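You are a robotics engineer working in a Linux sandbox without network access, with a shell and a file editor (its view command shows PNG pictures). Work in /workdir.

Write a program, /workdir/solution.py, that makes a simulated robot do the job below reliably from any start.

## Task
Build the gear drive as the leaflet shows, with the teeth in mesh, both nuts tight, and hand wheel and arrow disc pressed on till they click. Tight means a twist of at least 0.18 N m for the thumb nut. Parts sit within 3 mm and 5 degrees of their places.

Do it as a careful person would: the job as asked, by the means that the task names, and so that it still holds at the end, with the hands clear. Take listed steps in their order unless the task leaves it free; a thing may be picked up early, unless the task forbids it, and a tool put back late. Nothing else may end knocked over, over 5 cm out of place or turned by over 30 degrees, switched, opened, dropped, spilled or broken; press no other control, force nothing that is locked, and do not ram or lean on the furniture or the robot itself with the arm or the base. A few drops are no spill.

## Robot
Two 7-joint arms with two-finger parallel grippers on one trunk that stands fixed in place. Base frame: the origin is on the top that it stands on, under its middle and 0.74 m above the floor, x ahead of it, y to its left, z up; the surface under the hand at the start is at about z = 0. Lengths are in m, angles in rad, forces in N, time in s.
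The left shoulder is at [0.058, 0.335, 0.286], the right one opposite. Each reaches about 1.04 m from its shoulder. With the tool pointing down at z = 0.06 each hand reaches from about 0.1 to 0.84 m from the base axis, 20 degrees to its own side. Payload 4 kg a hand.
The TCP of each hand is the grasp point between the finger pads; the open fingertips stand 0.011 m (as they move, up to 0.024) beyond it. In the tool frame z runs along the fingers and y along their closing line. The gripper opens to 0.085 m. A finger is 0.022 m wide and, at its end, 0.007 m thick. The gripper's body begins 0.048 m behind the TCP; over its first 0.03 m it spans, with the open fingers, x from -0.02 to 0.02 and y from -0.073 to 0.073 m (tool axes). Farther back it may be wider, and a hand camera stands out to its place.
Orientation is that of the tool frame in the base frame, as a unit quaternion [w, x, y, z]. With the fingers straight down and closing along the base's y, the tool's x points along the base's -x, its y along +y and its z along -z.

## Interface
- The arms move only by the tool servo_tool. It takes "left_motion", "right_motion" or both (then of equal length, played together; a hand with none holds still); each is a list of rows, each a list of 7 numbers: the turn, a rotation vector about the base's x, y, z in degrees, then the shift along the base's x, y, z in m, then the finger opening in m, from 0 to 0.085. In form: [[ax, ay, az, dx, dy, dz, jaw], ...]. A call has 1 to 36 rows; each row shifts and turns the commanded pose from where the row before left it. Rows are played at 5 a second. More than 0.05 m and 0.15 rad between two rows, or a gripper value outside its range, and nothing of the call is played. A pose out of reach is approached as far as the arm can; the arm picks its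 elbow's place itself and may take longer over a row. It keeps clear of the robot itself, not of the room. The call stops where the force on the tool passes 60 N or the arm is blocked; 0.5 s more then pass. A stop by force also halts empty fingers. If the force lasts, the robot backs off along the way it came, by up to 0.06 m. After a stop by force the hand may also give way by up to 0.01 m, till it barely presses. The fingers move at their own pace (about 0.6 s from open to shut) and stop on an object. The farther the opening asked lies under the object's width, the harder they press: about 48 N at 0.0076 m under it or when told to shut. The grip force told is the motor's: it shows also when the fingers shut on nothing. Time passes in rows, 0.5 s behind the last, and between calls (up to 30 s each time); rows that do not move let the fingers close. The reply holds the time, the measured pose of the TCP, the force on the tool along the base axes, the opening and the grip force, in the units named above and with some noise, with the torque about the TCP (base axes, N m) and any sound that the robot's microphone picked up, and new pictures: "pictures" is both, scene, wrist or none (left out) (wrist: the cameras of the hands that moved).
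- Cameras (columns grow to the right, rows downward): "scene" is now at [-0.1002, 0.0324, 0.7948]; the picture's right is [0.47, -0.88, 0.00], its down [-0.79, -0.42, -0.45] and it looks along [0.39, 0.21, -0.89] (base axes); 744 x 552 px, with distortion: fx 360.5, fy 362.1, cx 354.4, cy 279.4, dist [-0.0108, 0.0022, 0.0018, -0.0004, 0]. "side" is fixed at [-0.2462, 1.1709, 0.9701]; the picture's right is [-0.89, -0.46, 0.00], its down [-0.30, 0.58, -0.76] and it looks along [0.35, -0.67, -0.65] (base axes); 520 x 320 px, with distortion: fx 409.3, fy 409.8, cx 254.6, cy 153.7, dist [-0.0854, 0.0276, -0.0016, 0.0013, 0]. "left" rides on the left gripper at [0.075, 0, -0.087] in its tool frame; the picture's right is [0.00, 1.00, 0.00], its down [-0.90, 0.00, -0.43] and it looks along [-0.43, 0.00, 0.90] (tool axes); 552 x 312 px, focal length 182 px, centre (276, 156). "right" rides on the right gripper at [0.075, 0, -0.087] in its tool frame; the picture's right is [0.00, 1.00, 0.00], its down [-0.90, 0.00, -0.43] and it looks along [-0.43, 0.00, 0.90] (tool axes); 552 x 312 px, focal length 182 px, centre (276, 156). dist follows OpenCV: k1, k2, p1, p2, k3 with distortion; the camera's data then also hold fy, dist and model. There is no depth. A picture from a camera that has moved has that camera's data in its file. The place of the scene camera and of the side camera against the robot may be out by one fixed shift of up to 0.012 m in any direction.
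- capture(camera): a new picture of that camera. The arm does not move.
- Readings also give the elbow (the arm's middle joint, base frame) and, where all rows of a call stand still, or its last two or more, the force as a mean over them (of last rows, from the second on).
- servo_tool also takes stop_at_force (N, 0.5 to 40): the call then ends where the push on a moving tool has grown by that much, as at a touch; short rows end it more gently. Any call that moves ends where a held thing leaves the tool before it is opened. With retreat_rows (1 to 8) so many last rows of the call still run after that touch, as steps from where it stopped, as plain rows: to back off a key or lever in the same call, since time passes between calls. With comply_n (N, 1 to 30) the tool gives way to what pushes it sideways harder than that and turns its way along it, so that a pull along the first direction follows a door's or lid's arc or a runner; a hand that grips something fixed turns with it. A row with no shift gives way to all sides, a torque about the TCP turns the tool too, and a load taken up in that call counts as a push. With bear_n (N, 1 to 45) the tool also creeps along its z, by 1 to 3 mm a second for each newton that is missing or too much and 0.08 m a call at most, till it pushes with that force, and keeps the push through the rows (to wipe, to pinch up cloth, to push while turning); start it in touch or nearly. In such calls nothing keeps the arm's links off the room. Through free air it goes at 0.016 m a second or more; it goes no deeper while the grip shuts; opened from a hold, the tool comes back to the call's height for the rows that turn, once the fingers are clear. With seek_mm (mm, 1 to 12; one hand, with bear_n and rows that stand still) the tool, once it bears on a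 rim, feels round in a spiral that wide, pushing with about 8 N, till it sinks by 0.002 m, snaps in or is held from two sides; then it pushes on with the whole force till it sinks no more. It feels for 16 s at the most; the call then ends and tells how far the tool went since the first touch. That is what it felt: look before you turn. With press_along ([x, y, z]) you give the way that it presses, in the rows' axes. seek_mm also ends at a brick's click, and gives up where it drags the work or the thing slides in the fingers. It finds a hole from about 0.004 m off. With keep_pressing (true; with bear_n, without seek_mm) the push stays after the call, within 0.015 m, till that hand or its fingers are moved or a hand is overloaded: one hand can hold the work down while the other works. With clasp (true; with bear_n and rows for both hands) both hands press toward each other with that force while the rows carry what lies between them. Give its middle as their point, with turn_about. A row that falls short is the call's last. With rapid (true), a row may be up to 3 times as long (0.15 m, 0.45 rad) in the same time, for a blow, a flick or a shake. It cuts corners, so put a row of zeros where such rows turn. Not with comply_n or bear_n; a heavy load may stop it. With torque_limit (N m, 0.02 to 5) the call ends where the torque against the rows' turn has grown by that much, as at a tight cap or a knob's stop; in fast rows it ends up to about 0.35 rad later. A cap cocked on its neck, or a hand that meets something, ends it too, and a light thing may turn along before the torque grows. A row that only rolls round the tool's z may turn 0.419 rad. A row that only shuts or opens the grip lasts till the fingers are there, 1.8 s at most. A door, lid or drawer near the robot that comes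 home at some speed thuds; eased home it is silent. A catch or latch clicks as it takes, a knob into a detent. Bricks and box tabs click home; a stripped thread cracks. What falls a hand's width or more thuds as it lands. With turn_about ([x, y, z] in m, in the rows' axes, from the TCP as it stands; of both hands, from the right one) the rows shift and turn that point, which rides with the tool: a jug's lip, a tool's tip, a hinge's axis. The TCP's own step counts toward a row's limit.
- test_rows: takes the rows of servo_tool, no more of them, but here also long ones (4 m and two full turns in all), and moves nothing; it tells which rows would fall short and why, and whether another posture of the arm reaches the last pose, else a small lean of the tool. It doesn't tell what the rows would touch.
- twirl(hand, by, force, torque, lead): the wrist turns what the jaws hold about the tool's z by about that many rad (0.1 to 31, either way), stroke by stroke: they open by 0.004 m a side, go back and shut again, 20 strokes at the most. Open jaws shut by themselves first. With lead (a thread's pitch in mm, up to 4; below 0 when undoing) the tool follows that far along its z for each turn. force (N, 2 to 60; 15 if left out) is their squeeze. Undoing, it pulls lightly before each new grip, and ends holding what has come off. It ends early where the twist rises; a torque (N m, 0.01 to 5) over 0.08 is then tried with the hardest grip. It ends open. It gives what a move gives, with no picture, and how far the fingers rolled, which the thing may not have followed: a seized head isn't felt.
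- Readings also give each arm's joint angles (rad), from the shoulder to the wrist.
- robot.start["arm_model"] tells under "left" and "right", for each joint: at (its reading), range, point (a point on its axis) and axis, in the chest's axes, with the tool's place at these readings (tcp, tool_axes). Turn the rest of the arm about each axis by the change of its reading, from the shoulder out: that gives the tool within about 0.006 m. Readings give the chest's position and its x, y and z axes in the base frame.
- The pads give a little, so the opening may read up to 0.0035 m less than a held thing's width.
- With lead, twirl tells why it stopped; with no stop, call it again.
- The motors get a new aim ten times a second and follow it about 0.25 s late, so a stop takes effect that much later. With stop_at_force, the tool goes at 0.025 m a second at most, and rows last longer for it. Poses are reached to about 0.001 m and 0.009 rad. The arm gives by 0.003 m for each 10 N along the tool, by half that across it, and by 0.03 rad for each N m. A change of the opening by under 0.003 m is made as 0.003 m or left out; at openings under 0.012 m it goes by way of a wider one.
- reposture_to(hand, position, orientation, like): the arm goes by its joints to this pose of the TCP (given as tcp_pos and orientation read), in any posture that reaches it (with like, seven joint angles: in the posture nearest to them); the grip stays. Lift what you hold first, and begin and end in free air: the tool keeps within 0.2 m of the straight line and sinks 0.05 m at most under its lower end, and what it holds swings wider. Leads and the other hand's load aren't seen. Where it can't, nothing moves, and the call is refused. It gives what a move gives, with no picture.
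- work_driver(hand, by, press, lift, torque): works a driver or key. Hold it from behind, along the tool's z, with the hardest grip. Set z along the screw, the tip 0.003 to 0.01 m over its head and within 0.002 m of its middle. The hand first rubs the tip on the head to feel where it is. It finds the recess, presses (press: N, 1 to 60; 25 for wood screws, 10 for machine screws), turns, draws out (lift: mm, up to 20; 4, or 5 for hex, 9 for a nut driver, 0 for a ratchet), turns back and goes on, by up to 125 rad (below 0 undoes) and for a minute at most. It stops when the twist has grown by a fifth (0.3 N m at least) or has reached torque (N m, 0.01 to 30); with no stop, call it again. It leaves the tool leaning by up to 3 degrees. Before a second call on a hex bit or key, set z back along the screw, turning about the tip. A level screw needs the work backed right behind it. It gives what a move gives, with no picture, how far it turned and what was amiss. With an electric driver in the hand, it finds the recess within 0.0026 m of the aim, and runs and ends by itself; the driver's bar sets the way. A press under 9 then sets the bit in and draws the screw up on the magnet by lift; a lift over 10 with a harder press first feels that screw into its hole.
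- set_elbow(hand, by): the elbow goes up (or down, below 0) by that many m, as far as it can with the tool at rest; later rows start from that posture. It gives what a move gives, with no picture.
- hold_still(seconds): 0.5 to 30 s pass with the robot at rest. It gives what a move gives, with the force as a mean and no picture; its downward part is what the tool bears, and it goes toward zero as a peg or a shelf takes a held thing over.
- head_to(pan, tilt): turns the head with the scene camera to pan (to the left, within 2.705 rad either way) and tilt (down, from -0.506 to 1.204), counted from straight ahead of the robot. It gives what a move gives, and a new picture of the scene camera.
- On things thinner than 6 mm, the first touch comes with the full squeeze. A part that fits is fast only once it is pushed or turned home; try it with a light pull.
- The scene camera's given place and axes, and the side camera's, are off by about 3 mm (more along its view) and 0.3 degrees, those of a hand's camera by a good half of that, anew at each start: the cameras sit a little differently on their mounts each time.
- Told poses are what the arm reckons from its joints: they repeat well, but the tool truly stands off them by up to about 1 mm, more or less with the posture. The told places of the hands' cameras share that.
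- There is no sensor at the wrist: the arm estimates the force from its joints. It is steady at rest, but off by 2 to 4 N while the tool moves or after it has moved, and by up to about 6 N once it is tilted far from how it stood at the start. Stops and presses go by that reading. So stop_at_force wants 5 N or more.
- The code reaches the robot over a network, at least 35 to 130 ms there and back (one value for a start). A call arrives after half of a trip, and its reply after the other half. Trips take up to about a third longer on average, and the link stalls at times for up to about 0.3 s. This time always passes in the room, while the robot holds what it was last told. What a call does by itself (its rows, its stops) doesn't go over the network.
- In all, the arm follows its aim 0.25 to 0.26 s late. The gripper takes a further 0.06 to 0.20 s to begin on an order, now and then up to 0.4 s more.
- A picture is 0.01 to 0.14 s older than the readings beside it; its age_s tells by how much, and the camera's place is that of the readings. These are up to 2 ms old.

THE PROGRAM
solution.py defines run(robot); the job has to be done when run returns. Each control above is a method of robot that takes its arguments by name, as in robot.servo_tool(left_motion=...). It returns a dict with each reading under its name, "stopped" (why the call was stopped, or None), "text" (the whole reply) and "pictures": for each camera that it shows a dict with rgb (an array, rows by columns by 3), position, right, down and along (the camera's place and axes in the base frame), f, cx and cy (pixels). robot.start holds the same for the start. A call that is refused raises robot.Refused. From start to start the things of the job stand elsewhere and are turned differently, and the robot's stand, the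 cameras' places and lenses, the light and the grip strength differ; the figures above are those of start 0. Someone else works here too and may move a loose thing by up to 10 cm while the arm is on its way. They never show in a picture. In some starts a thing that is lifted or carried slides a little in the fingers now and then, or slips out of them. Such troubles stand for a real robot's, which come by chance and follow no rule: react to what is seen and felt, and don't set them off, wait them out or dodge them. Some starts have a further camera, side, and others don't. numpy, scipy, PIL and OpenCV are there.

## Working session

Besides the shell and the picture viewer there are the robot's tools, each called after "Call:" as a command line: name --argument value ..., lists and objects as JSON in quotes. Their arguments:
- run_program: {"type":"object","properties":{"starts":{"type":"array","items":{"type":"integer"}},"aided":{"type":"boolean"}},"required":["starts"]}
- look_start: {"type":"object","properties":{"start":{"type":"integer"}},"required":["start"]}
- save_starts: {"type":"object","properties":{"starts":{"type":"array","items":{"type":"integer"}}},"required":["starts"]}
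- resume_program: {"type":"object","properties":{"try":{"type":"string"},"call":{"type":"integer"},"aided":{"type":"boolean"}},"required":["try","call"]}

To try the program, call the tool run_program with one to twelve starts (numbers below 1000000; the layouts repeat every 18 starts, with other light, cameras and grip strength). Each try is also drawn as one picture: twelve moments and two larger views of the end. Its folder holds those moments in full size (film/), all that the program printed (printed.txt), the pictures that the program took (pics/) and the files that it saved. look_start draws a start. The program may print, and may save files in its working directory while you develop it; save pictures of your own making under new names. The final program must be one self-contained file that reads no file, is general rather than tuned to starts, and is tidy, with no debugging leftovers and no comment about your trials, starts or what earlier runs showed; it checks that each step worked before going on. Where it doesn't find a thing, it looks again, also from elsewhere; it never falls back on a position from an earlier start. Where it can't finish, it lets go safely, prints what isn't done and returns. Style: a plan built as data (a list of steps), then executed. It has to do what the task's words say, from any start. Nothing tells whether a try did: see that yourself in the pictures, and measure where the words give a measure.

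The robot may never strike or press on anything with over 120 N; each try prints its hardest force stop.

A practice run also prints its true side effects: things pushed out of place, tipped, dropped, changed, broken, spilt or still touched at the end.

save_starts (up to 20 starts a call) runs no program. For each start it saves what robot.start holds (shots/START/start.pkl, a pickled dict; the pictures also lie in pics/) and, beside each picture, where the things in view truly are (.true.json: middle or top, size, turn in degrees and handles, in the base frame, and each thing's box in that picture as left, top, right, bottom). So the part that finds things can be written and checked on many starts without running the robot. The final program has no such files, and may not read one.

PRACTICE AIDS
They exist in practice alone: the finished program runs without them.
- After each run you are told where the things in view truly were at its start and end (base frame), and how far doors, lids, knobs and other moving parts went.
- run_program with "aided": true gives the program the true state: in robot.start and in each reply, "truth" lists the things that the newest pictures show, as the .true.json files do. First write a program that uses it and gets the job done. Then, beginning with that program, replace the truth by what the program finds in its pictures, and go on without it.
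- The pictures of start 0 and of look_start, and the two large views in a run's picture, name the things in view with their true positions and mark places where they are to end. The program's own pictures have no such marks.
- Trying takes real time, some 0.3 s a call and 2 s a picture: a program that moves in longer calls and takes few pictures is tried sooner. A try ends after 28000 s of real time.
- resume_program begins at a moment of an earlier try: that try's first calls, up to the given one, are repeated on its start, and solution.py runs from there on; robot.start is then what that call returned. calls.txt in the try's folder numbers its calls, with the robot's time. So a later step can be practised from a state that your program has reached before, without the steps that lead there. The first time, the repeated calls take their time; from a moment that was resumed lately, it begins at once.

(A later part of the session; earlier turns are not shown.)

```bash
cd /workdir && sed -n 1,370p dev/src/40_job.py
```

```text
# ---------------------------------------------------------------- the job

class Table:
    """What the pictures have shown of the top: where it is bare, and where the leaflet stands."""

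    def __init__(self, scene):
        self.patch = Patch((0.3, 0), 0.9, 5 * MM)
        self.bare = np.zeros(self.patch.xy.shape[:2], bool)
        self.leaflet = find_leaflet(scene)

    def add(self, view):
        wood, seen = (view.flatten(view.shows(*colours), self.patch, 0) > 0.5 for colours in (["wood"], view.colours))
        seen &= length(self.patch.xy - view.eye[:2]) < 1.5 * view.eye[2]
        self.bare = np.where(seen, wood, self.bare)

    def is_leaflet(self, place):
        """Whether what seems to lie at a place would be on the leaflet."""
        x, y, _ = within(self.leaflet, place)[:3, 3]
        return x > -0.02 and abs(y) < LEAFLET[1]

    def room(self, arm, poses):
        """How far the arm stays from the leaflet at each pose, up to what is ample."""
        _, centres, radii = arm.postures(poses)
        x, y, z = np.moveaxis(carry(np.linalg.inv(self.leaflet), centres), -1, 0)
        depth, side, top = LEAFLET
        gaps = np.max([z * np.sin(LEAN) - x * np.cos(LEAN), x - depth, np.abs(y) - side - 0.015, z - top], 0)
        return np.minimum((gaps - radii).min(1), AMPLE)

    def clutter(self, arm, poses):
        """How much of the hand and arm, behind the fingers, hangs low over other things at each pose."""
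        _, centres, radii = arm.postures(poses)
        over = self.patch.read(self.patch.distance(~self.bare), centres) < radii
        behind = length(centres - poses[:, None, :3]) > 0.08
        return (np.maximum(TALLEST - centres[..., 2] + radii, 0) * (over & behind)).max(1) / 0.01

    def is_clear(self, arm, route):
        room = self.room(arm, route)
        return room.min() > min(room[0], room[-1]) - 3 * MM


class Job:
    """Carries out the steps, and keeps track of what lies where."""

    def __init__(self, robot):
        self.robot, self.table = robot, Table(View(robot.start["pictures"]["scene"]))
        self.sounds = set()             # what was heard since a part was last taken up
        self.turned = 0.0               # how far that part has been screwed down
        self.arms = [Arm(robot, "left", 1, self.sounds), Arm(robot, "right", -1, self.sounds)]
        self.out = list(self.arms)      # the arms that are not parked
        self.overview = []              # the views in which parts are sought
        self.close_ups = []             # views of single parts, which may show others too
        self.visited = []               # (part, point): where the overview no longer holds
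        self.bed = None
        self.built = {}                 # mounting step: its part's frame in the bed's
        self.begin_step()

    def begin_step(self):
        self.hints = []                                 # where to look first for the step's part
        self.upset = False                              # whether it may have fallen over
        self.lost = False                               # whether it may have dropped onto the work
        self.bumps = np.zeros((0, 3))                   # where the fingers met something unseen
        self.hits = {}                                  # its sightings in each view
        self.misses = 0                                 # looks that did not show the part
        self.fumbles = 0                                # grips that failed where it lies now
        self.tries = dict.fromkeys(self.arms, 0)

    def do(self, step):
        """Tries a step till it works. Tells whether it did."""
        self.begin_step()
        for attempt in range(ATTEMPTS):
            try:
                log("==", step)  #DEV
                self.free_hands(step)
                if attempt % 4 == 0:
                    self.hints = []                     # they may have led to something else
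                elif self.lost:
                    self.hints.insert(0, self.bed)      # where it would be in the way
                if step.mounting not in (step, *self.built):
                    self.mount(step.mounting)
                getattr(self, step.action)(step)
                return True
            except Exception as why:
                if not isinstance(why, (Setback, self.robot.Refused)): print("UNEXPECTED", traceback.format_exc())  #DEV
                print(f"{step}: {why}")
        return False

    def free_hands(self, step):
        """Sets down what is still held, and takes note of what has slipped out."""
        for arm in self.out:
            arm.rise()
            if arm.load and arm.width > arm.jaw + 3 * MM:
                self.set_aside(arm, step)
            elif arm.load:
                arm.load, self.lost, place = None, True, within(self.bed, arm.tool @ arm.grip)
                if length((place - step.seat())[:2, 3]) < 6 * MM:       # it may have fallen into place
                    self.built[step.mounting] = step.mounting.seat(yaw_of(place))

    def finish(self, step):
        """Puts down what is still held and takes the hands away."""
        for action in (lambda: self.free_hands(step), self.park):
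            try:
                action()
            except Exception as why:
                print(f"clearing the hands: {why}")

    # ------------------------------------------------------------ getting about

    def park(self, but=None):
        for arm in [arm for arm in self.out if arm is not but]:
            azimuth = arm.side * np.array([70, 55, 85]) * DEG
            spots = np.c_[0.39 * np.cos(azimuth), 0.39 * np.sin(azimuth), [0.01] * 3] + arm.shoulder
            arm.jaw = arm.jaw if arm.load else OPEN
            poses = poses_that_put([0, 0, 0], spots, azimuth + np.pi, 0)
            if not any(arm.travel(pose, self.table.is_clear) for pose in poses):
                arm.play(arm.line(frame(z=0.35 - arm.aim[2, 3]) @ arm.aim))
                arm.unwind(poses[0])
                log("   forced park", arm.name)  #DEV
            elif abs(arm.joints[2]) > 1:
                log("   unwinding", arm.name, arm.joints)  #DEV
                with suppress(self.robot.Refused):
                    arm.unwind(pose_of(arm.aim))
            self.out.remove(arm)

    def approach(self, arm, stops, costs, ends=None):
        """Takes the arm to the best of the stops from which it can go on to the end. Returns its index."""
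        ends = stops if ends is None else ends
        room = np.minimum(self.table.room(arm, stops), self.table.room(arm, ends))
        costs = costs + 0.15 * np.abs(wrap(stops[:, 3] - pose_of(arm.aim)[3])) + ((AMPLE - room) / 0.012) ** 2
        possible = arm.reaches(stops) & arm.reaches(ends) & (room > 0)
        for afresh in (False, True) if possible.any() else ():
            if abs(arm.joints[2]) > 1:
                log("   elbow", arm.name, arm.joints)  #DEV
                arm.raise_elbow()
            self.park(but=None if afresh or abs(arm.joints[2]) > 1.5 else arm)
            self.out, left = [arm], possible.copy()
            for _ in range(6):
                best = np.flatnonzero(left)[costs[left].argmin()]
                if arm.travel(stops[best], self.table.is_clear, [tool_frame(ends[best])]):
                    log("   at", arm.name, stops[best, :3] / MM, stops[best, 3:] / DEG, f"cost {costs[best]:.2f} room {room[best]:.3f}")  #DEV
                    return best
                left &= length(wrap(stops[:, 3:] - stops[best, 3:])) > 14 * DEG
                if not left.any():
                    break
        raise OutOfReach(f"the {arm.name} arm cannot get there")

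    def look_at(self, arm, point, distance=0.225, slant=0.0, yaw=None):
        """A picture of a point from above, or from about `slant` off the vertical."""
        yaws, tilts, ray = combinations((yaw or 0) + YAWS, np.array([0, -25, -45, 20]) * DEG,
                                        np.array([2, 11, 20, 27]) * DEG)
        ahead = arm.mount[:3, 3] + distance * np.c_[-np.sin(ray), 0 * ray, np.cos(ray)]
        poses = poses_that_put(ahead, point, yaws, tilts)
        poses[:, 2] = np.maximum(poses[:, 2], TRAVEL - 0.015)
        costs = np.abs(ray + tilts - slant) / (15 * DEG) + np.abs(tilts) / (25 * DEG)
        self.approach(arm, poses, costs + (0 if yaw is None else 2 * np.abs(wrap(yaws - yaw))))
        view = arm.look()
        if not arm.load:
            self.table.add(view)
        return view

    # ------------------------------------------------------------ finding things

    def survey(self):
        self.park()
        scene = View(self.robot.capture(camera="scene")["pictures"]["scene"])
        self.overview, self.close_ups, self.visited = [*(arm.look() for arm in self.arms), scene], [], []
        self.table.leaflet = find_leaflet(scene)
        for view in self.overview:
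            self.table.add(view)

    def wider_looks(self):
        """Widens the overview step by step. Yields how alike a thing must look to be worth a visit."""
        yield 0.6
        self.overview, self.close_ups = self.overview + self.close_ups, []
        yield 0.6
        self.survey()
        yield 0.55
        for arm, (x, y) in itertools.product(self.arms, [(0.15, 0.55), (0.4, 0.5), (0.38, 0.15), (0.15, 0.15)]):
            with suppress(OutOfReach):
                self.overview.append(self.look_at(arm, [x, arm.side * y, 0], distance=0.36))
                yield 0.6
        yield from [0.35] * 2

    def leads(self, part):
        """Places where the part may lie, the likeliest first."""
        while self.hints and part is not BED:
            yield self.hints.pop(0)
        for least in self.wider_looks():
            keys = {view: (view, part, self.upset, self.lost) for view in self.overview}
            for view, key in keys.items():
                if key not in self.hits:
                    self.hits[key] = list(self.sightings(view, part, *view.field()))
            hits = sorted((hit for key in keys.values() for hit in self.hits[key]), key=lambda hit: -hit[0])
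            log("   hits", least, [(round(s, 2), *np.int32(p[:2, 3] / MM).tolist()) for s, p in hits[:5]])  #DEV
            fresh = (place for likeness, place in hits if likeness > least
                     and not any(kind is part and length(xy - place[:2, 3]) < 0.03 for kind, xy in self.visited))
            yield from itertools.islice(fresh, 3)

    def sightings(self, view, part, centre, reach):
        """(likeness, frame) for what looks like the loose part, and more so than like another."""
        work = [] if part is BED else self.work()
        alike = [(shape, place) for shape, place in [(WORDS, self.bed), *work]
                 if shape.colour in (part.colour, *PASSES_FOR.get(part.colour, []))]
        view.mark_work(work)
        taken = view.covered([(PINS, self.bed), *alike] if self.lost and work else work)
        rivals = {step.part for step in PLAN
                  if step.mounting not in self.built and step.part.colour == part.colour == "black"}
        for likeness, place in scan(view, part, centre, reach, part.rests if self.upset else part.rests[:1]):
            middle = carry(place, [0, 0, part.height / 2])[:2]
            best_rival = max([score for other in rivals - {part} for score, at in spot(view, other, middle, 0.02)
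                              if length(at[:2, 3] - middle) < max(0.016, other.radius)], default=0)
            if likeness > best_rival - 0.1 and view.read(taken, carry(place, [[[0, 0, 5 * MM]]])) < 0.5:
                astray = 0 if part is BED else max(0, apart(place, self.bed)[0] - 0.55)
                doubtful = likeness < best_rival or self.table.is_leaflet(place)
                yield float(likeness - 0.3 * doubtful - 2 * astray), place

    def assembly(self, bed):
        return [(step.part, bed @ place) for step, place in self.built.items()]

    def work(self):
        return [(BED, self.bed), *self.assembly(self.bed)]

    def assembly_points(self):
        return np.vstack([carry(place, part.rims[part.rims[:, 6] < 0, :3][::2]) for part, place in self.work()])

    def onto_work(self, view, part, place):
        """A sighting that shows in front of the work, moved toward the camera till it rests on it."""
        ray = view.eye - carry(place, [0, 0, part.height / 2])
        places = frame(*np.outer(ray / ray[2], np.arange(0.065, 0, -0.5 * MM))) @ place
        under = carry(places, part.rims[::3, :3])
        under[..., 2] = part.lowest(places)[:, None] - MM
        borne = np.any([shape.contains(carry(np.linalg.inv(at), under)) for shape, at in self.work()], 0)
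        return next(iter(places[borne.mean(1) > 0.3]), place)

    def find_bed(self, arm):
        """Finds the bed and which way round it lies."""
        for lead in itertools.chain([] if self.bed is None else [self.bed], self.leads(BED)):
            view = self.look_at(arm, lead[:3, 3], slant=11 * DEG, yaw=yaw_of(lead) + np.pi / 2)
            self.visited.append((BED, lead[:2, 3]))
            for place in [lead, *(hit[1] for hit in scan(view, BED, lead[:2, 3], 0.13))]:
                ways = [fit(BED, [view], way, UPRIGHT, self.assembly(way), (6, 4, 3, 2, 1.5))
                        for way in (place, place @ frame(yaw=np.pi))]
                place, share = max(ways, key=lambda way: label_contrast(view, way[0]))
                log("   bed", place[:3, 3] / MM, yaw_of(place) / DEG, share, [label_contrast(view, way[0]) for way in ways])  #DEV
                if share > 0.35 and label_contrast(view, place) > 0.3:
                    return place, view
        raise Setback("the bed is nowhere to be seen")

    def calibrate(self, arm):
        """Looks at the bed from several sides, and works out both its place and the camera's."""
        if arm.bed is not None:
            return
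        arm.correction, arm.jaw = np.eye(4), OPEN
        self.bed, first = self.find_bed(arm)
        bed, heading = self.bed @ frame(z=-self.bed[2, 3]), pose_of(first.tool)[3]
        views = [first] + [self.look_at(arm, carry(bed, [x, 0, 0]), 0.22, 20 * DEG, heading + turn)
                           for x, turn in ((-0.06, 0), (0.06, 0), (0.06, np.pi), (-0.06, np.pi))]

        def attempt(dx, dy):
            shift = within(bed, first.camera)[:2, :2] @ [dx, dy]
            guess = np.r_[dx, dy, 0, 0, 0, 0, shift, 0] * MM

            def as_seen(change):
                values = guess + change
                moved = bed @ frame(values[6], values[7], 0, values[8])
                return [view.camera @ within(view.camera @ nudge(values), moved) for view in views]

            freedom = [2 * MM] * 3 + [0.05 * DEG] * 3 + [5 * MM, 5 * MM, 0.1]
            change, share = align(BED, views, as_seen, freedom, self.assembly(bed), (5, 4, 3, 2, 1.5, 1.5))
            return guess + change, share

        attempts = map(attempt, *combinations([-3, 0, 3], np.arange(-4.5, 5, 1.5)))
        values, share = max(attempts, key=lambda result: result[1])
        log("   calibrated", arm.name, values[:3] / MM, values[3:6] / DEG, f"share {share:.2f}")  #DEV
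        if share < 0.35:
            raise Setback("the views of the bed disagree")
        arm.correction = nudge(values)
        self.bed = arm.bed = bed @ frame(values[6], values[7], 0, values[8])
        compare(BED, self.bed)  #DEV

    def check_bed(self, arm, view):
        """Makes sure that the bed still lies about where it was measured, and follows any creep."""
        others = self.assembly(arm.bed) + ([(arm.load, view.tool @ arm.grip)] if arm.load else [])
        place, share = fit(BED, [view], arm.bed, (MM, MM, 0, 0, 0, 0.01), others, (2, 1.5))
        log("   bed check", within(arm.bed, place)[:2, 3] / MM, f"{yaw_of(within(arm.bed, place)) / DEG:.2f} share {share:.2f}")  #DEV
        moved = apart(place @ within(arm.bed, view.tool), view.tool)[0]
        if share < 0.25 or moved > 2 * MM:
            for each in self.arms:
                each.bed = None
            raise Setback("the bed has moved")
        self.bed = arm.bed = between(arm.bed, place, [0.4 if moved < MM else 0.8])[0]

    def recognise(self, view, part, lead):
        """The frame of the part that the view shows plainly and near a point, or None."""
        hits = [hit for hit in self.sightings(view, part, lead, 0.13) if hit[0] > 0.4]
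        log("   near", [(round(s, 2), *np.int32(p[:3, 3] / MM).tolist()) for s, p in hits][::2])  #DEV
        while hits:
            likeness, nearest = min(hits, key=lambda hit: length(hit[1][:3, 3] - lead) - 0.3 * min(hit[0], 0.75))
            same = [self.onto_work(view, part, place) for _, place in hits if apart(place, nearest)[0] < part.radius]
            place, share = max((fit_any_spin(part, [view], place, LEVEL) for place in same[:2]), key=lambda r: r[1])
            if part is BAR and self.upset:
                slanting, slanting_share = fit_slanting_bar(view, nearest)
                if slanting_share > max(share, 0.45) + 0.08 and not has_fallen(slanting):
                    return slanting
            shadow = part.lowest(place) > ON_WORK and likeness + 2 * share < 1.2
            if share > (0.2 if self.upset else 0.3) and not shadow:
                return place
            hits = [hit for hit in hits if apart(hit[1], nearest)[0] >= part.radius]
        return None

    def find(self, step):
        """Finds the step's part. Returns the arm that looks down on it, its view and the part's frame."""
        part = step.part
        for place in self.leads(part):
            for _ in range(3):
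                arm, lead = self.arm_to_fetch(step, place), place[:3, 3]
                self.visited.append((part, lead[:2]))
                try:
                    self.calibrate(arm)
                    arm.jaw = OPEN
                    side = yaw_of(place) + np.pi * (0.5 + self.misses) if part is BAR else 2.4 * self.misses or None
                    view = self.look_at(arm, lead, yaw=side)
                except OutOfReach:
                    self.tries[arm] += 1
                    break
                place = self.recognise(view, part, lead)
                if place is None:
                    self.misses += 1
                    break
                if length(place[:2, 3] - lead[:2]) < 0.03:
                    self.visited.append((part, place[:2, 3]))
                    self.close_ups.append(view)
                    self.hints = [place]
                    return arm, view, place
        self.upset = self.lost = True
        raise Setback(f"the {part.name} is nowhere to be seen")

    # ------------------------------------------------------------ fetching and carrying

    def serves(self, arm, step):
        """Whether the arm can work at the step's place with its fingers straight down."""
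        yaws, heights = combinations(yaw_of(self.bed) + np.array([0, np.pi]), [step.z + 25, step.entry + 45])
        points = carry(self.bed, np.c_[0 * heights + step.x, 0 * heights, heights] * MM)
        return arm.reaches(poses_that_put([0, 0, 0], points, yaws, 0)).reshape(2, 2).all(1).any()

    def arm_to_fetch(self, step, place):
        poses, costs = ways_to_take(step.part, place)

        def bother(arm):
            best = np.sort(np.where(arm.reaches(poses), costs, 20))[:len(costs) // 30 + 1]
            return best.mean() + 3 * (not self.serves(arm, step)) + 0.3 * (arm not in self.out) + 0.4 * self.tries[arm]

        return min(self.arms, key=bother)

    def awkwardness(self, arm, step, place, poses):
        """For each way to take the part, how badly it suits the way in which the part has to go on."""
        holds, spins, costs = within(place, tool_frame(poses)), self.spins(step), []
        for spin in spins[::1 + len(spins) // 30]:
            ends = pose_of(self.bed @ frame(step.x * MM, 0, step.entry * MM, spin) @ holds)
            costs.append(np.where(arm.reaches(ends, 1.3), 4 * np.sin(ends[:, 3] - yaw_of(self.bed)) ** 2, 5))
        return np.min(costs, 0)

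    def take(self, arm, step, view, place):
        """Takes up a part that the view shows from above. Tells whether it lay level."""
        part, views, level = step.part, [view], level_under(view, step.part, place)
        self.tries[arm] += 1
        if self.upset and part is not BAR:
            views.append(self.look_at(arm, place[:3, 3], 0.19, 40 * DEG))
            place = attitude(part, views, place, level)
            self.hints = [place]
        things, specks = surroundings(view, part, place)
```

```bash
cd /workdir && sed -n 371,730p dev/src/40_job.py
```

```text
        things = np.vstack([things, self.assembly_points()])
        if part is BAR and has_fallen(place) and not self.fumbles:
            self.draw_clear(arm, part, place, things)
            self.fumbles = 1
            raise Setback(f"the {part.name} stood on its edge")
        arm.jaw = opened = part.width + (9 if self.fumbles % 2 else 14) * MM
        for _ in range(2):
            planned = place = resting_place(part, views, place, level)
            poses, costs = ways_to_take(part, place)
            able = arm.reaches(poses)
            poses, costs = poses[able], costs[able] + self.table.clutter(arm, poses[able])
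            costs += 0 if has_fallen(place) else self.awkwardness(arm, step, place, poses)
            shut = grip_widths(part, place).min()
            crowded = [crowding(poses, points, shut, opened) for points in (things, self.bumps, specks)]
            costs += np.dot([2, 0.3, 0.2], crowded)
            movable = self.lost and (part is BAR or not has_fallen(place))
            roomy = crowded[0] < 1 + self.tries[arm] / (8 if movable and part is BAR else 1)
            if not roomy.any() or (movable and self.fumbles > 1):
                self.tries[arm] += 0 if roomy.any() else 8
                if movable:
                    self.draw_clear(arm, part, place, things)
                raise OutOfReach(f"the {arm.name} hand has no room beside the {part.name}")
            pose = self.hover(arm, poses[roomy], costs[roomy])
            views.append(arm.look())
            again, share = fit(part, views[-1:], place, LEVEL)
            log("   again", within(place, again)[:2, 3] / MM, f"share {share:.2f}")  #DEV
            if share < (0.12 if self.lost else 0.25) or apart(again, place)[0] > 6 * MM:
                raise Setback(f"the {part.name} is not where it was")
            place = resting_place(part, views, place, level)
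            if lean_of(within(planned, place)) < 6 * DEG:
                break
        compare(part, place)  #DEV
        shift = carry(place, [0, 0, part.waist]) - carry(planned, [0, 0, part.waist])
        self.grasp(arm, part, place, frame(*shift) @ tool_frame(pose))
        return lean_of(place) < 6 * DEG

    def draw_clear(self, arm, part, place, things):
        """Lays the shut fingertips on a part and draws it to where there is room. One on its edge tips over."""
        room, shift = way_out(part, place, things)
        if room < 17 * MM and part.lowest(place) < TRAY / 2:    # between the bed and a tray, which yields a little
            _, shift = way_out(part, place, self.assembly_points())
        along, yaws = combinations([0, 0.04, -0.04, 0.085, -0.085] if part is BAR else [0], YAWS)
        tops = carry(place, np.outer(along, [1, 0, 0]) + [0, 0, part.height / 2])
        tops[:, 2] += (part.width if has_fallen(place) else part.height) / 2
        poses = poses_that_put([0, 0, fingertip(0)], tops, yaws, 0)
        ends = poses + [*shift, 0, 0]
        arm.jaw = self.fumbles = 0
        self.hover(arm, poses, crowding(poses, things, 0, 0) + crowding(ends, things, 0, 0)
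                   + 20 * np.abs(along) + 5 * ~arm.reaches(ends, 0))
        if arm.lower(arm.tips - part.lowest(place), 7):
            arm.play(arm.line(frame(*shift) @ arm.aim, 4 * MM), bear_n=8)
        self.hints = [frame(*shift) @ place]
        log("   drawn", shift / MM, arm.tips / MM)  #DEV

    def take_back(self, arm, part, place):
        """Takes a part off its shaft again."""
        arm.jaw = part.width + 10 * MM
        poses, costs = ways_to_take(part, place)
        costs += 2 * crowding(poses, self.assembly_points(), part.width, arm.jaw)
        self.grasp(arm, part, place, tool_frame(self.hover(arm, poses, costs)))

    def hover(self, arm, poses, costs):
        """Stops a little short of the best of the poses that the arm can get to. Returns that pose."""
        stops = poses_that_put([0, 0, 0.035], poses[:, :3], poses[:, 3], poses[:, 4])
        return poses[self.approach(arm, stops, costs, poses)]

    def grasp(self, arm, part, place, goal):
        """Goes on to the goal, shuts the fingers on the part, sees how it sits in them and lifts it."""
        opened, self.upset = arm.jaw, True
        self.fumbles += 1
        for force in (7, 9):
            if not arm.play(arm.line(goal, 3 * MM), stop_at_force=force) or apart(arm.tool, goal)[0] < 2 * MM:
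                break
        else:
            tips = combinations([-0.011, 0, 0.011], np.array([-1, 1]) * (opened / 2 + 3 * MM), [fingertip(opened)])
            self.bumps = np.vstack([self.bumps, carry(arm.tool, tips.T)])
            raise Setback(f"the fingers met something beside the {part.name}")
        widths = grip_widths(part, place)
        arm.set_jaw(widths.min() - 10 * MM)
        log("   closed", arm.width / MM)  #DEV
        if np.abs(arm.width - widths).min() > 2.5 * MM:
            arm.set_jaw(opened)
            raise Setback(f"the fingers did not close on the {part.name}")
        view = arm.look()
        grip = within(view.tool, place)
        grip[1, 3] = 0
        held, _ = fit(part, [view], view.tool @ grip, IN_HAND, reaches=(3, 2, 1.5))
        arm.load, arm.grip = part, within(view.tool, held)
        self.sounds.clear()
        self.turned = self.fumbles = 0
        log("   grip", grip[:3, 3] / MM, arm.grip[:3, 3] / MM, f"w {arm.width}")  #DEV
        self.carry_on(arm, arm.rise)

    def carry_on(self, arm, move):
        """Makes a move with a load, and notes where to look for it should it have been lost."""
        try:
            return move()
        finally:
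            self.hints = [frame(*arm.tool[:2, 3], 0, yaw_of(arm.tool @ arm.grip))]

    def check_grip(self, arm, view):
        """Makes sure that the load is still held, and measures how far it has slid along the fingers."""
        part, expected = arm.load, view.tool @ arm.grip
        held, share = fit(part, [view], expected, IN_HAND, reaches=(3, 2, 1.5))
        slid, slid_share = max((fit(part, [view], view.tool @ frame(z=by * MM) @ arm.grip, ON_AXIS, reaches=(2, 1.5))
                                for by in range(-10, 11, 2)), key=lambda result: result[1])
        log("   grip check", (within(view.tool, held) - arm.grip)[:3, 3] / MM, f"{apart(held, expected)[1] / DEG:.1f} w {arm.width} share {share:.2f} slid", (within(view.tool, slid) - arm.grip)[:3, 3] / MM, f"{slid_share:.2f}")  #DEV
        compare(part, expected)  #DEV
        if slid_share > share + 0.1 * (apart(held, expected)[0] < MM) and apart(slid, expected)[0] > 1.5 * MM:
            expected, held, share = slid, slid, slid_share
        if abs(arm.width - part.width) > 2.5 * MM or share < 0.25 or apart(held, expected)[0] > 2 * MM:
            raise Setback(f"the {part.name} has slipped in the fingers")
        trust = 1 if apart(held, expected)[1] > 2 * DEG else 0.5
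        arm.grip = within(view.tool, between(expected, held, [trust])[0])

    def set_aside(self, arm, step):
        """Stands the load on a bare spot, from where an arm can take it straight to its place."""
        patch, part = self.table.patch, arm.load
        room = patch.distance(~self.table.bare)
        nearby = np.where(length(patch.xy - self.bed[:2, 3]) < 0.4, room, -1)[::5, ::5]
        spots = patch.xy[::5, ::5][nearby >= min(0.04, 0.7 * nearby.max())]
        index, spins = combinations(range(len(spots)), YAWS)
        points = np.c_[spots[index.astype(int)], 0 * spins]
        ends = arm.poses_to_stand(points, spins)
        ends[:, 2] -= part.lowest(tool_frame(ends[0]) @ arm.grip)
        straight = poses_that_put([0, 0, 0.025], points, spins, 0)
        handy = np.max([each.reaches(straight).reshape(-1, len(YAWS)).mean(1) * (1 if self.serves(each, step) else 0.5)
                        for each in self.arms], 0)
        margin = patch.read(room, carry(tool_frame(ends) @ arm.grip, part.rims[::5, :3])).min(1)
        costs = (10 * (1 - handy[index.astype(int)]) + 20 * (margin < 0.025) - 30 * np.minimum(margin, 0.06)
                 + 2 * length(points - self.bed[:3, 3]) + length(points - arm.aim[:3, 3])
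                 + 3 * self.table.clutter(arm, ends))
        stops = ends + [0, 0, 0.035, 0, 0]
        for _ in range(4):
            point = points[self.carry_on(arm, lambda: self.approach(arm, stops, costs, ends))]
            view, near = arm.look(), Patch(point, part.width / 2 + 0.015, MM)
            foreign = ~view.shows("wood") & ~view.covered([(part, view.tool @ arm.grip)])
            if not near.grow(view.flatten(foreign, near, 0) > 0.5, -5 * MM).any():
                break
            costs += 50 * (length(points - point) < 0.08)
        for force in (6, 8):
            arm.lower(min(arm.foot + 4 * MM, arm.tips - 0.5 * MM), force)
            if min(arm.foot, arm.tips) < 8 * MM:
                break
        self.hints = [frame(*point, yaw_of(arm.tool @ arm.grip))]
        arm.let_go()
        arm.rise()

    # ------------------------------------------------------------ the steps

    def mount(self, step):
        """Puts a part on its shaft, peg or stud, and sees that it sits there."""
        if step not in self.built:
            self.deliver(step)
        arm = max(self.arms, key=lambda arm: 2 * (arm in self.out) + self.serves(arm, step))
        place = self.inspect(arm, step)
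        askew = step.part in (WHEEL, DISC) and abs(yaw_of(place)) > 3 * DEG
        if askew or place[2, 3] > (step.z + 3) * MM:
            self.take_back(arm, step.part, arm.bed @ place)
            del self.built[step]
            self.carry_on(arm, lambda: self.slide_on(arm, step))
            raise Setback(f"the {step.part.name} did not sit right and was put on again")
        self.built[step] = step.seat(yaw_of(place))

    def deliver(self, step):
        """Fetches a part and slides it on, by way of the table if it needs another grip or the other hand."""
        if self.bed is None:
            self.bed = next(self.leads(BED), None)
            if self.bed is None:
                raise Setback("the bed is nowhere to be seen")
        for _ in range(5):
            arm, view, place = self.find(step)
            with suppress(OutOfReach):
                if self.take(arm, step, view, place):
                    return self.carry_on(arm, lambda: self.slide_on(arm, step))
            log("   another way")  #DEV
            self.free_hands(step)
        raise Setback(f"no arm can bring the {step.part.name} to its place")

    def spins(self, step):
        """The turns against the bed at which a part may go on."""
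        if step.meshes:
            driver = next(place for done, place in self.built.items() if done.part is step.meshes)
            return -yaw_of(driver) * SMALL / LARGE + np.arange(LARGE) * TURN / LARGE
        return np.arange(0, TURN - 0.01, step.part.symmetry if step.part.symmetry >= np.pi else 6 * DEG)

    def slide_on(self, arm, step):
        """Brings the load over its place, lowers it as far as the fingertips may go and lets go."""
        part, spins = step.part, yaw_of(arm.bed) + self.spins(step)
        above = np.array([step.x, 0, step.entry + 10]) * MM
        stops = arm.poses_to_stand(carry(arm.bed, above), spins)
        ends = stops - [0, 0, above[2] - step.z * MM, 0, 0]
        costs = 3 * crowding(ends, self.assembly_points(), part.width, part.width + 10 * MM)
        roomy = costs < 5
        costs += np.abs(np.sin(stops[:, 3] - yaw_of(arm.bed)))
        spin = spins[roomy][self.approach(arm, stops[roomy], costs[roomy], ends[roomy])]
        for dx, dy in GROPING:
            view = arm.look()
            self.check_grip(arm, view)
            self.check_bed(arm, view)
            pose = arm.poses_to_stand(carry(arm.bed, above), [spin])[0]
            pose[:3] += carry(frame(yaw=pose[3]), [dx * MM, dy * MM, 0])
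            arm.glide(arm.line(tool_frame(pose)))
            bottom = step.z * MM + max(-5 * MM, arm.foot - arm.tips)
            if bottom > (step.z + 5 if step.meshes else step.entry - 4) * MM:
                raise Setback(f"the {part.name} has slid too far up the fingers")
            for turn in (0, 4, -8, 12, 0) if step.meshes else (0, 0):
                arm.lower(arm.foot - bottom, 7)
                log("   lowered", f"gap {arm.foot / MM - step.z:.1f}", within(arm.bed, arm.tool @ arm.grip)[:2, 3] / MM - [step.x, 0])  #DEV
                if arm.foot < max((step.z + 2.2) * MM, bottom + 1.5 * MM):
                    self.built[step] = step.seat(yaw_of(within(arm.bed, arm.tool @ arm.grip)))
                    return arm.let_go()
                if turn and arm.foot < (step.entry - 2) * MM:
                    held = arm.aim @ arm.grip
                    arm.play(arm.line(held @ frame(z=2 * MM, yaw=turn * DEG) @ np.linalg.inv(arm.grip)))
            arm.glide(arm.line(frame(z=above[2] - arm.foot) @ arm.aim, 0.02))
        raise Setback(f"the {part.name} does not go down")

    def inspect(self, arm, step):
        """Looks for the part on its shaft, seated or not. Returns its frame in the bed's."""
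        arm.rise()
        for slant in (None, 15 * DEG, 30 * DEG):
            self.calibrate(arm)
            seat = arm.bed @ self.built.get(step, step.seat())
            view = self.look_at(arm, seat[:3, 3], 0.2, slant) if slant else arm.look()
            if slant:
                self.check_bed(arm, view)
            elif apart(view.tool, seat)[0] > TRAVEL:
                continue
            view.mark_work(self.work())
            fits = [fit(step.part, [view], seat @ frame(z=up * MM), ON_AXIS, reaches=(3, 2, 1.5))
                    for up in np.arange(0, step.entry - step.z + 1, 3)]
            place, share = max(fits, key=lambda found: found[1] - 0.1 * ((found[0] - seat)[2, 3] > 3 * MM))
            log("   inspect", within(seat, place)[:3, 3] / MM, f"{yaw_of(within(seat, place)) / DEG:.1f} share {share:.2f} {view.colour_share(step.part, place):.2f}")  #DEV
            compare(step.part, place)  #DEV
            if share > 0.2 and 2 * share + view.colour_share(step.part, place) > 1.2:
                return within(arm.bed, place)
        self.built.pop(step.mounting, None)
        self.upset = self.lost = True
        raise Setback(f"the {step.part.name} is not at its place")

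    def confirm(self, arm, step):
        """Makes sure that the part is down on its seat."""
        if self.inspect(arm, step)[2, 3] > (step.z + 3) * MM:
            raise Setback(f"the {step.part.name} is not down on its seat")

    def nut_poses(self, bed, step, yaws, tilt):
        """The tool poses that have the fingertips at the nut, as far as it has been run down."""
        height = (step.z + 3 + 11 * abs(np.sin(tilt))) * MM + max(0, 6 * MM - PITCH * self.turned / TURN)
        return poses_that_put([0, 0, fingertip(NUT.width)], carry(bed, [step.x * MM, 0, height]), yaws, tilt)

    def free_yaws(self, step, arm, tilt):
        """The longest run of yaws, in rising order, through which an arm can turn the nut."""
        yaws = np.arange(0, 2 * TURN, 6 * DEG)
        poses = self.nut_poses(self.bed, step, yaws, tilt)
        able = np.all([arm.reaches(poses + [0, 0, up, 0, 0]) for up in (-6 * MM, 0.03)], 0)
        able &= self.table.room(arm, poses) > 0.015
        runs = [run[able[run]] for run in np.split(np.arange(len(yaws)), np.flatnonzero(~able))]
        return yaws[max(runs, key=len)][:54]

    def reach_for_nut(self, step):
        """Puts the open fingers round the nut. Returns the arm, its tilt and the yaws between which it can turn."""
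        def merit(way):
            arm, tilt = way
            return (len(self.free_yaws(step, arm, tilt)) * (1 - abs(tilt) if tilt else 4)
                    * (1 + 0.2 * (arm in self.out)) * 0.7 ** self.tries[arm])

        arm, tilt = max(itertools.product(self.arms, np.arange(-20, 21, 10) * DEG), key=merit)
        self.tries[arm] += 1
        self.calibrate(arm)
        yaws, arm.jaw = self.free_yaws(step, arm, tilt), NUT.width + 10 * MM
        ends = self.nut_poses(arm.bed, step, yaws, tilt)
        off_middle = np.abs(np.arange(len(yaws)) - len(yaws) / 2) / 5
        yaw = yaws[self.approach(arm, ends + [0, 0, 0.03, 0, 0], off_middle, ends)]
        self.check_bed(arm, arm.look())
        if arm.play(arm.line(tool_frame(self.nut_poses(arm.bed, step, [yaw], tilt)[0]), 3 * MM), stop_at_force=9):
            raise Setback("the fingers met something beside the nut")

        def can_turn_to(end):
            poses = self.nut_poses(arm.bed, step, np.linspace(yaw, end + 0.1 * np.sign(end - yaw), 12), tilt)
            return self.table.room(arm, poses).min() > 0.01 and arm.can_follow(tool_frame(poses))

        limits = yaws[[-1, 0]] if tilt else yaw + arm.joints[6] + np.array([2.65, -2.65])
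        start, end = (next(filter(can_turn_to, np.linspace(limit, yaw, 20)), yaw) for limit in limits)
        if start - end < 35 * DEG:
            raise OutOfReach(f"the {arm.name} arm has no room to turn the nut")
        return arm, tilt, start, end

    def tighten(self, step):
        """Runs a nut down its stud, stroke by stroke, and pulls it tight."""
        arm, tilt, start, end = self.reach_for_nut(step)
        middle, opened = (start + end) / 2, arm.jaw

        def yaw():
            return middle + wrap(pose_of(arm.aim)[3] - middle)

        def bit_by_bit(angle):
            return np.linspace(0, angle, int(abs(angle) / (0.14 if tilt else 0.38)) + 2)

        def stroke(begin, angle, squeeze, **options):
            """Takes the nut, turns it and lets go. Returns the twist that it stood at the end."""
            first, *rest = tool_frame(self.nut_poses(arm.bed, step, yaw() + bit_by_bit(begin - yaw()), tilt))
            arm.glide([*arm.line(first), *rest])
            arm.set_jaw(NUT.width - squeeze)
            if not 0 < NUT.width + MM - arm.width < 2.7 * MM:
                arm.set_jaw(opened)
                self.inspect(arm, step)
                raise Setback("the fingers did not close on the nut")
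            nut, turns = arm.aim @ frame(z=fingertip(NUT.width), pitch=tilt), bit_by_bit(angle)[1:]
            stopped = arm.play(nut @ frame(z=PITCH * turns / TURN, yaw=turns) @ within(nut, arm.aim), **options)
            twist = arm.twist
            arm.set_jaw(opened)
            self.turned += begin - yaw()
            log("   stroke", f"{(begin - yaw()) / DEG:.0f}/{angle / DEG:.0f} twist {twist - arm.twist:.2f} turns {self.turned / TURN:.1f}", (arm.tool - arm.aim)[:3, 3] / MM, (stopped or "")[25:60])  #DEV
            return np.inf if stopped and options else twist - arm.twist

        # The grip is light till the nut resists, lest the bed turn along; the hard one goes by small angles.
        pulls = []
        for _ in range(80):
            if max(pulls[-3:], default=0) < 0.15:
                angle = min(start - end, max(5.8 * TURN - self.turned, 100 * DEG))
                if stroke(start, angle, 3 * MM, torque_limit=0.2) < 0.08 and self.turned < 8 * TURN:
                    continue
            pulls.append(stroke(start - len(pulls) % 5 * 6 * DEG, 6 * DEG, NUT.width))
            if pulls[-1] > TIGHT and max(pulls[-4:-1], default=0) > TIGHT:
                return self.confirm(arm, step)
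        raise Setback("the nut does not come tight")

    def heard_click(self):
        return any("snap" in sound or "click" in sound for sound in self.sounds)

    def press(self, step):
        """Presses a part down with the fingertips till it clicks."""
        arm = max(self.arms, key=lambda arm: 3 * self.serves(arm, step) + (arm in self.out) - 0.6 * self.tries[arm])
        self.tries[arm] += 1
        self.calibrate(arm)
        arm.jaw = step.part.width - 24 * MM
        yaws = yaw_of(arm.bed) + np.array([0, 180, 15, 195, -15, 165]) * DEG
        top = carry(arm.bed, [step.x * MM, 0, step.z * MM + step.part.prisms[0].high])
        ends = poses_that_put([0, 0, fingertip(arm.jaw)], top, yaws, 0)
        self.approach(arm, ends + [0, 0, 0.008, 0, 0], np.arange(6) // 2, ends)
        for force in (25, 32, 40):
            arm.lower(0.025, force)
            log("   pressed", force, f"{(arm.tool[2, 3] - ends[0, 2]) / MM:.1f}", arm.reading[arm.name + "_force"], self.sounds)  #DEV
            if self.heard_click():
                break
        else:
            arm.play([arm.aim] * 10, bear_n=45)
        self.confirm(arm, step)
        if not self.heard_click():
            raise Setback(f"the {step.part.name} did not click")


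def run(robot):
    job, steps = Job(robot), list(PLAN)
    while steps and job.do(steps[0]):
        steps.pop(0)
    job.finish((steps or PLAN)[0])
    print("Not done: " + "; ".join(map(str, steps)) if steps else "The gear drive is built.")
```

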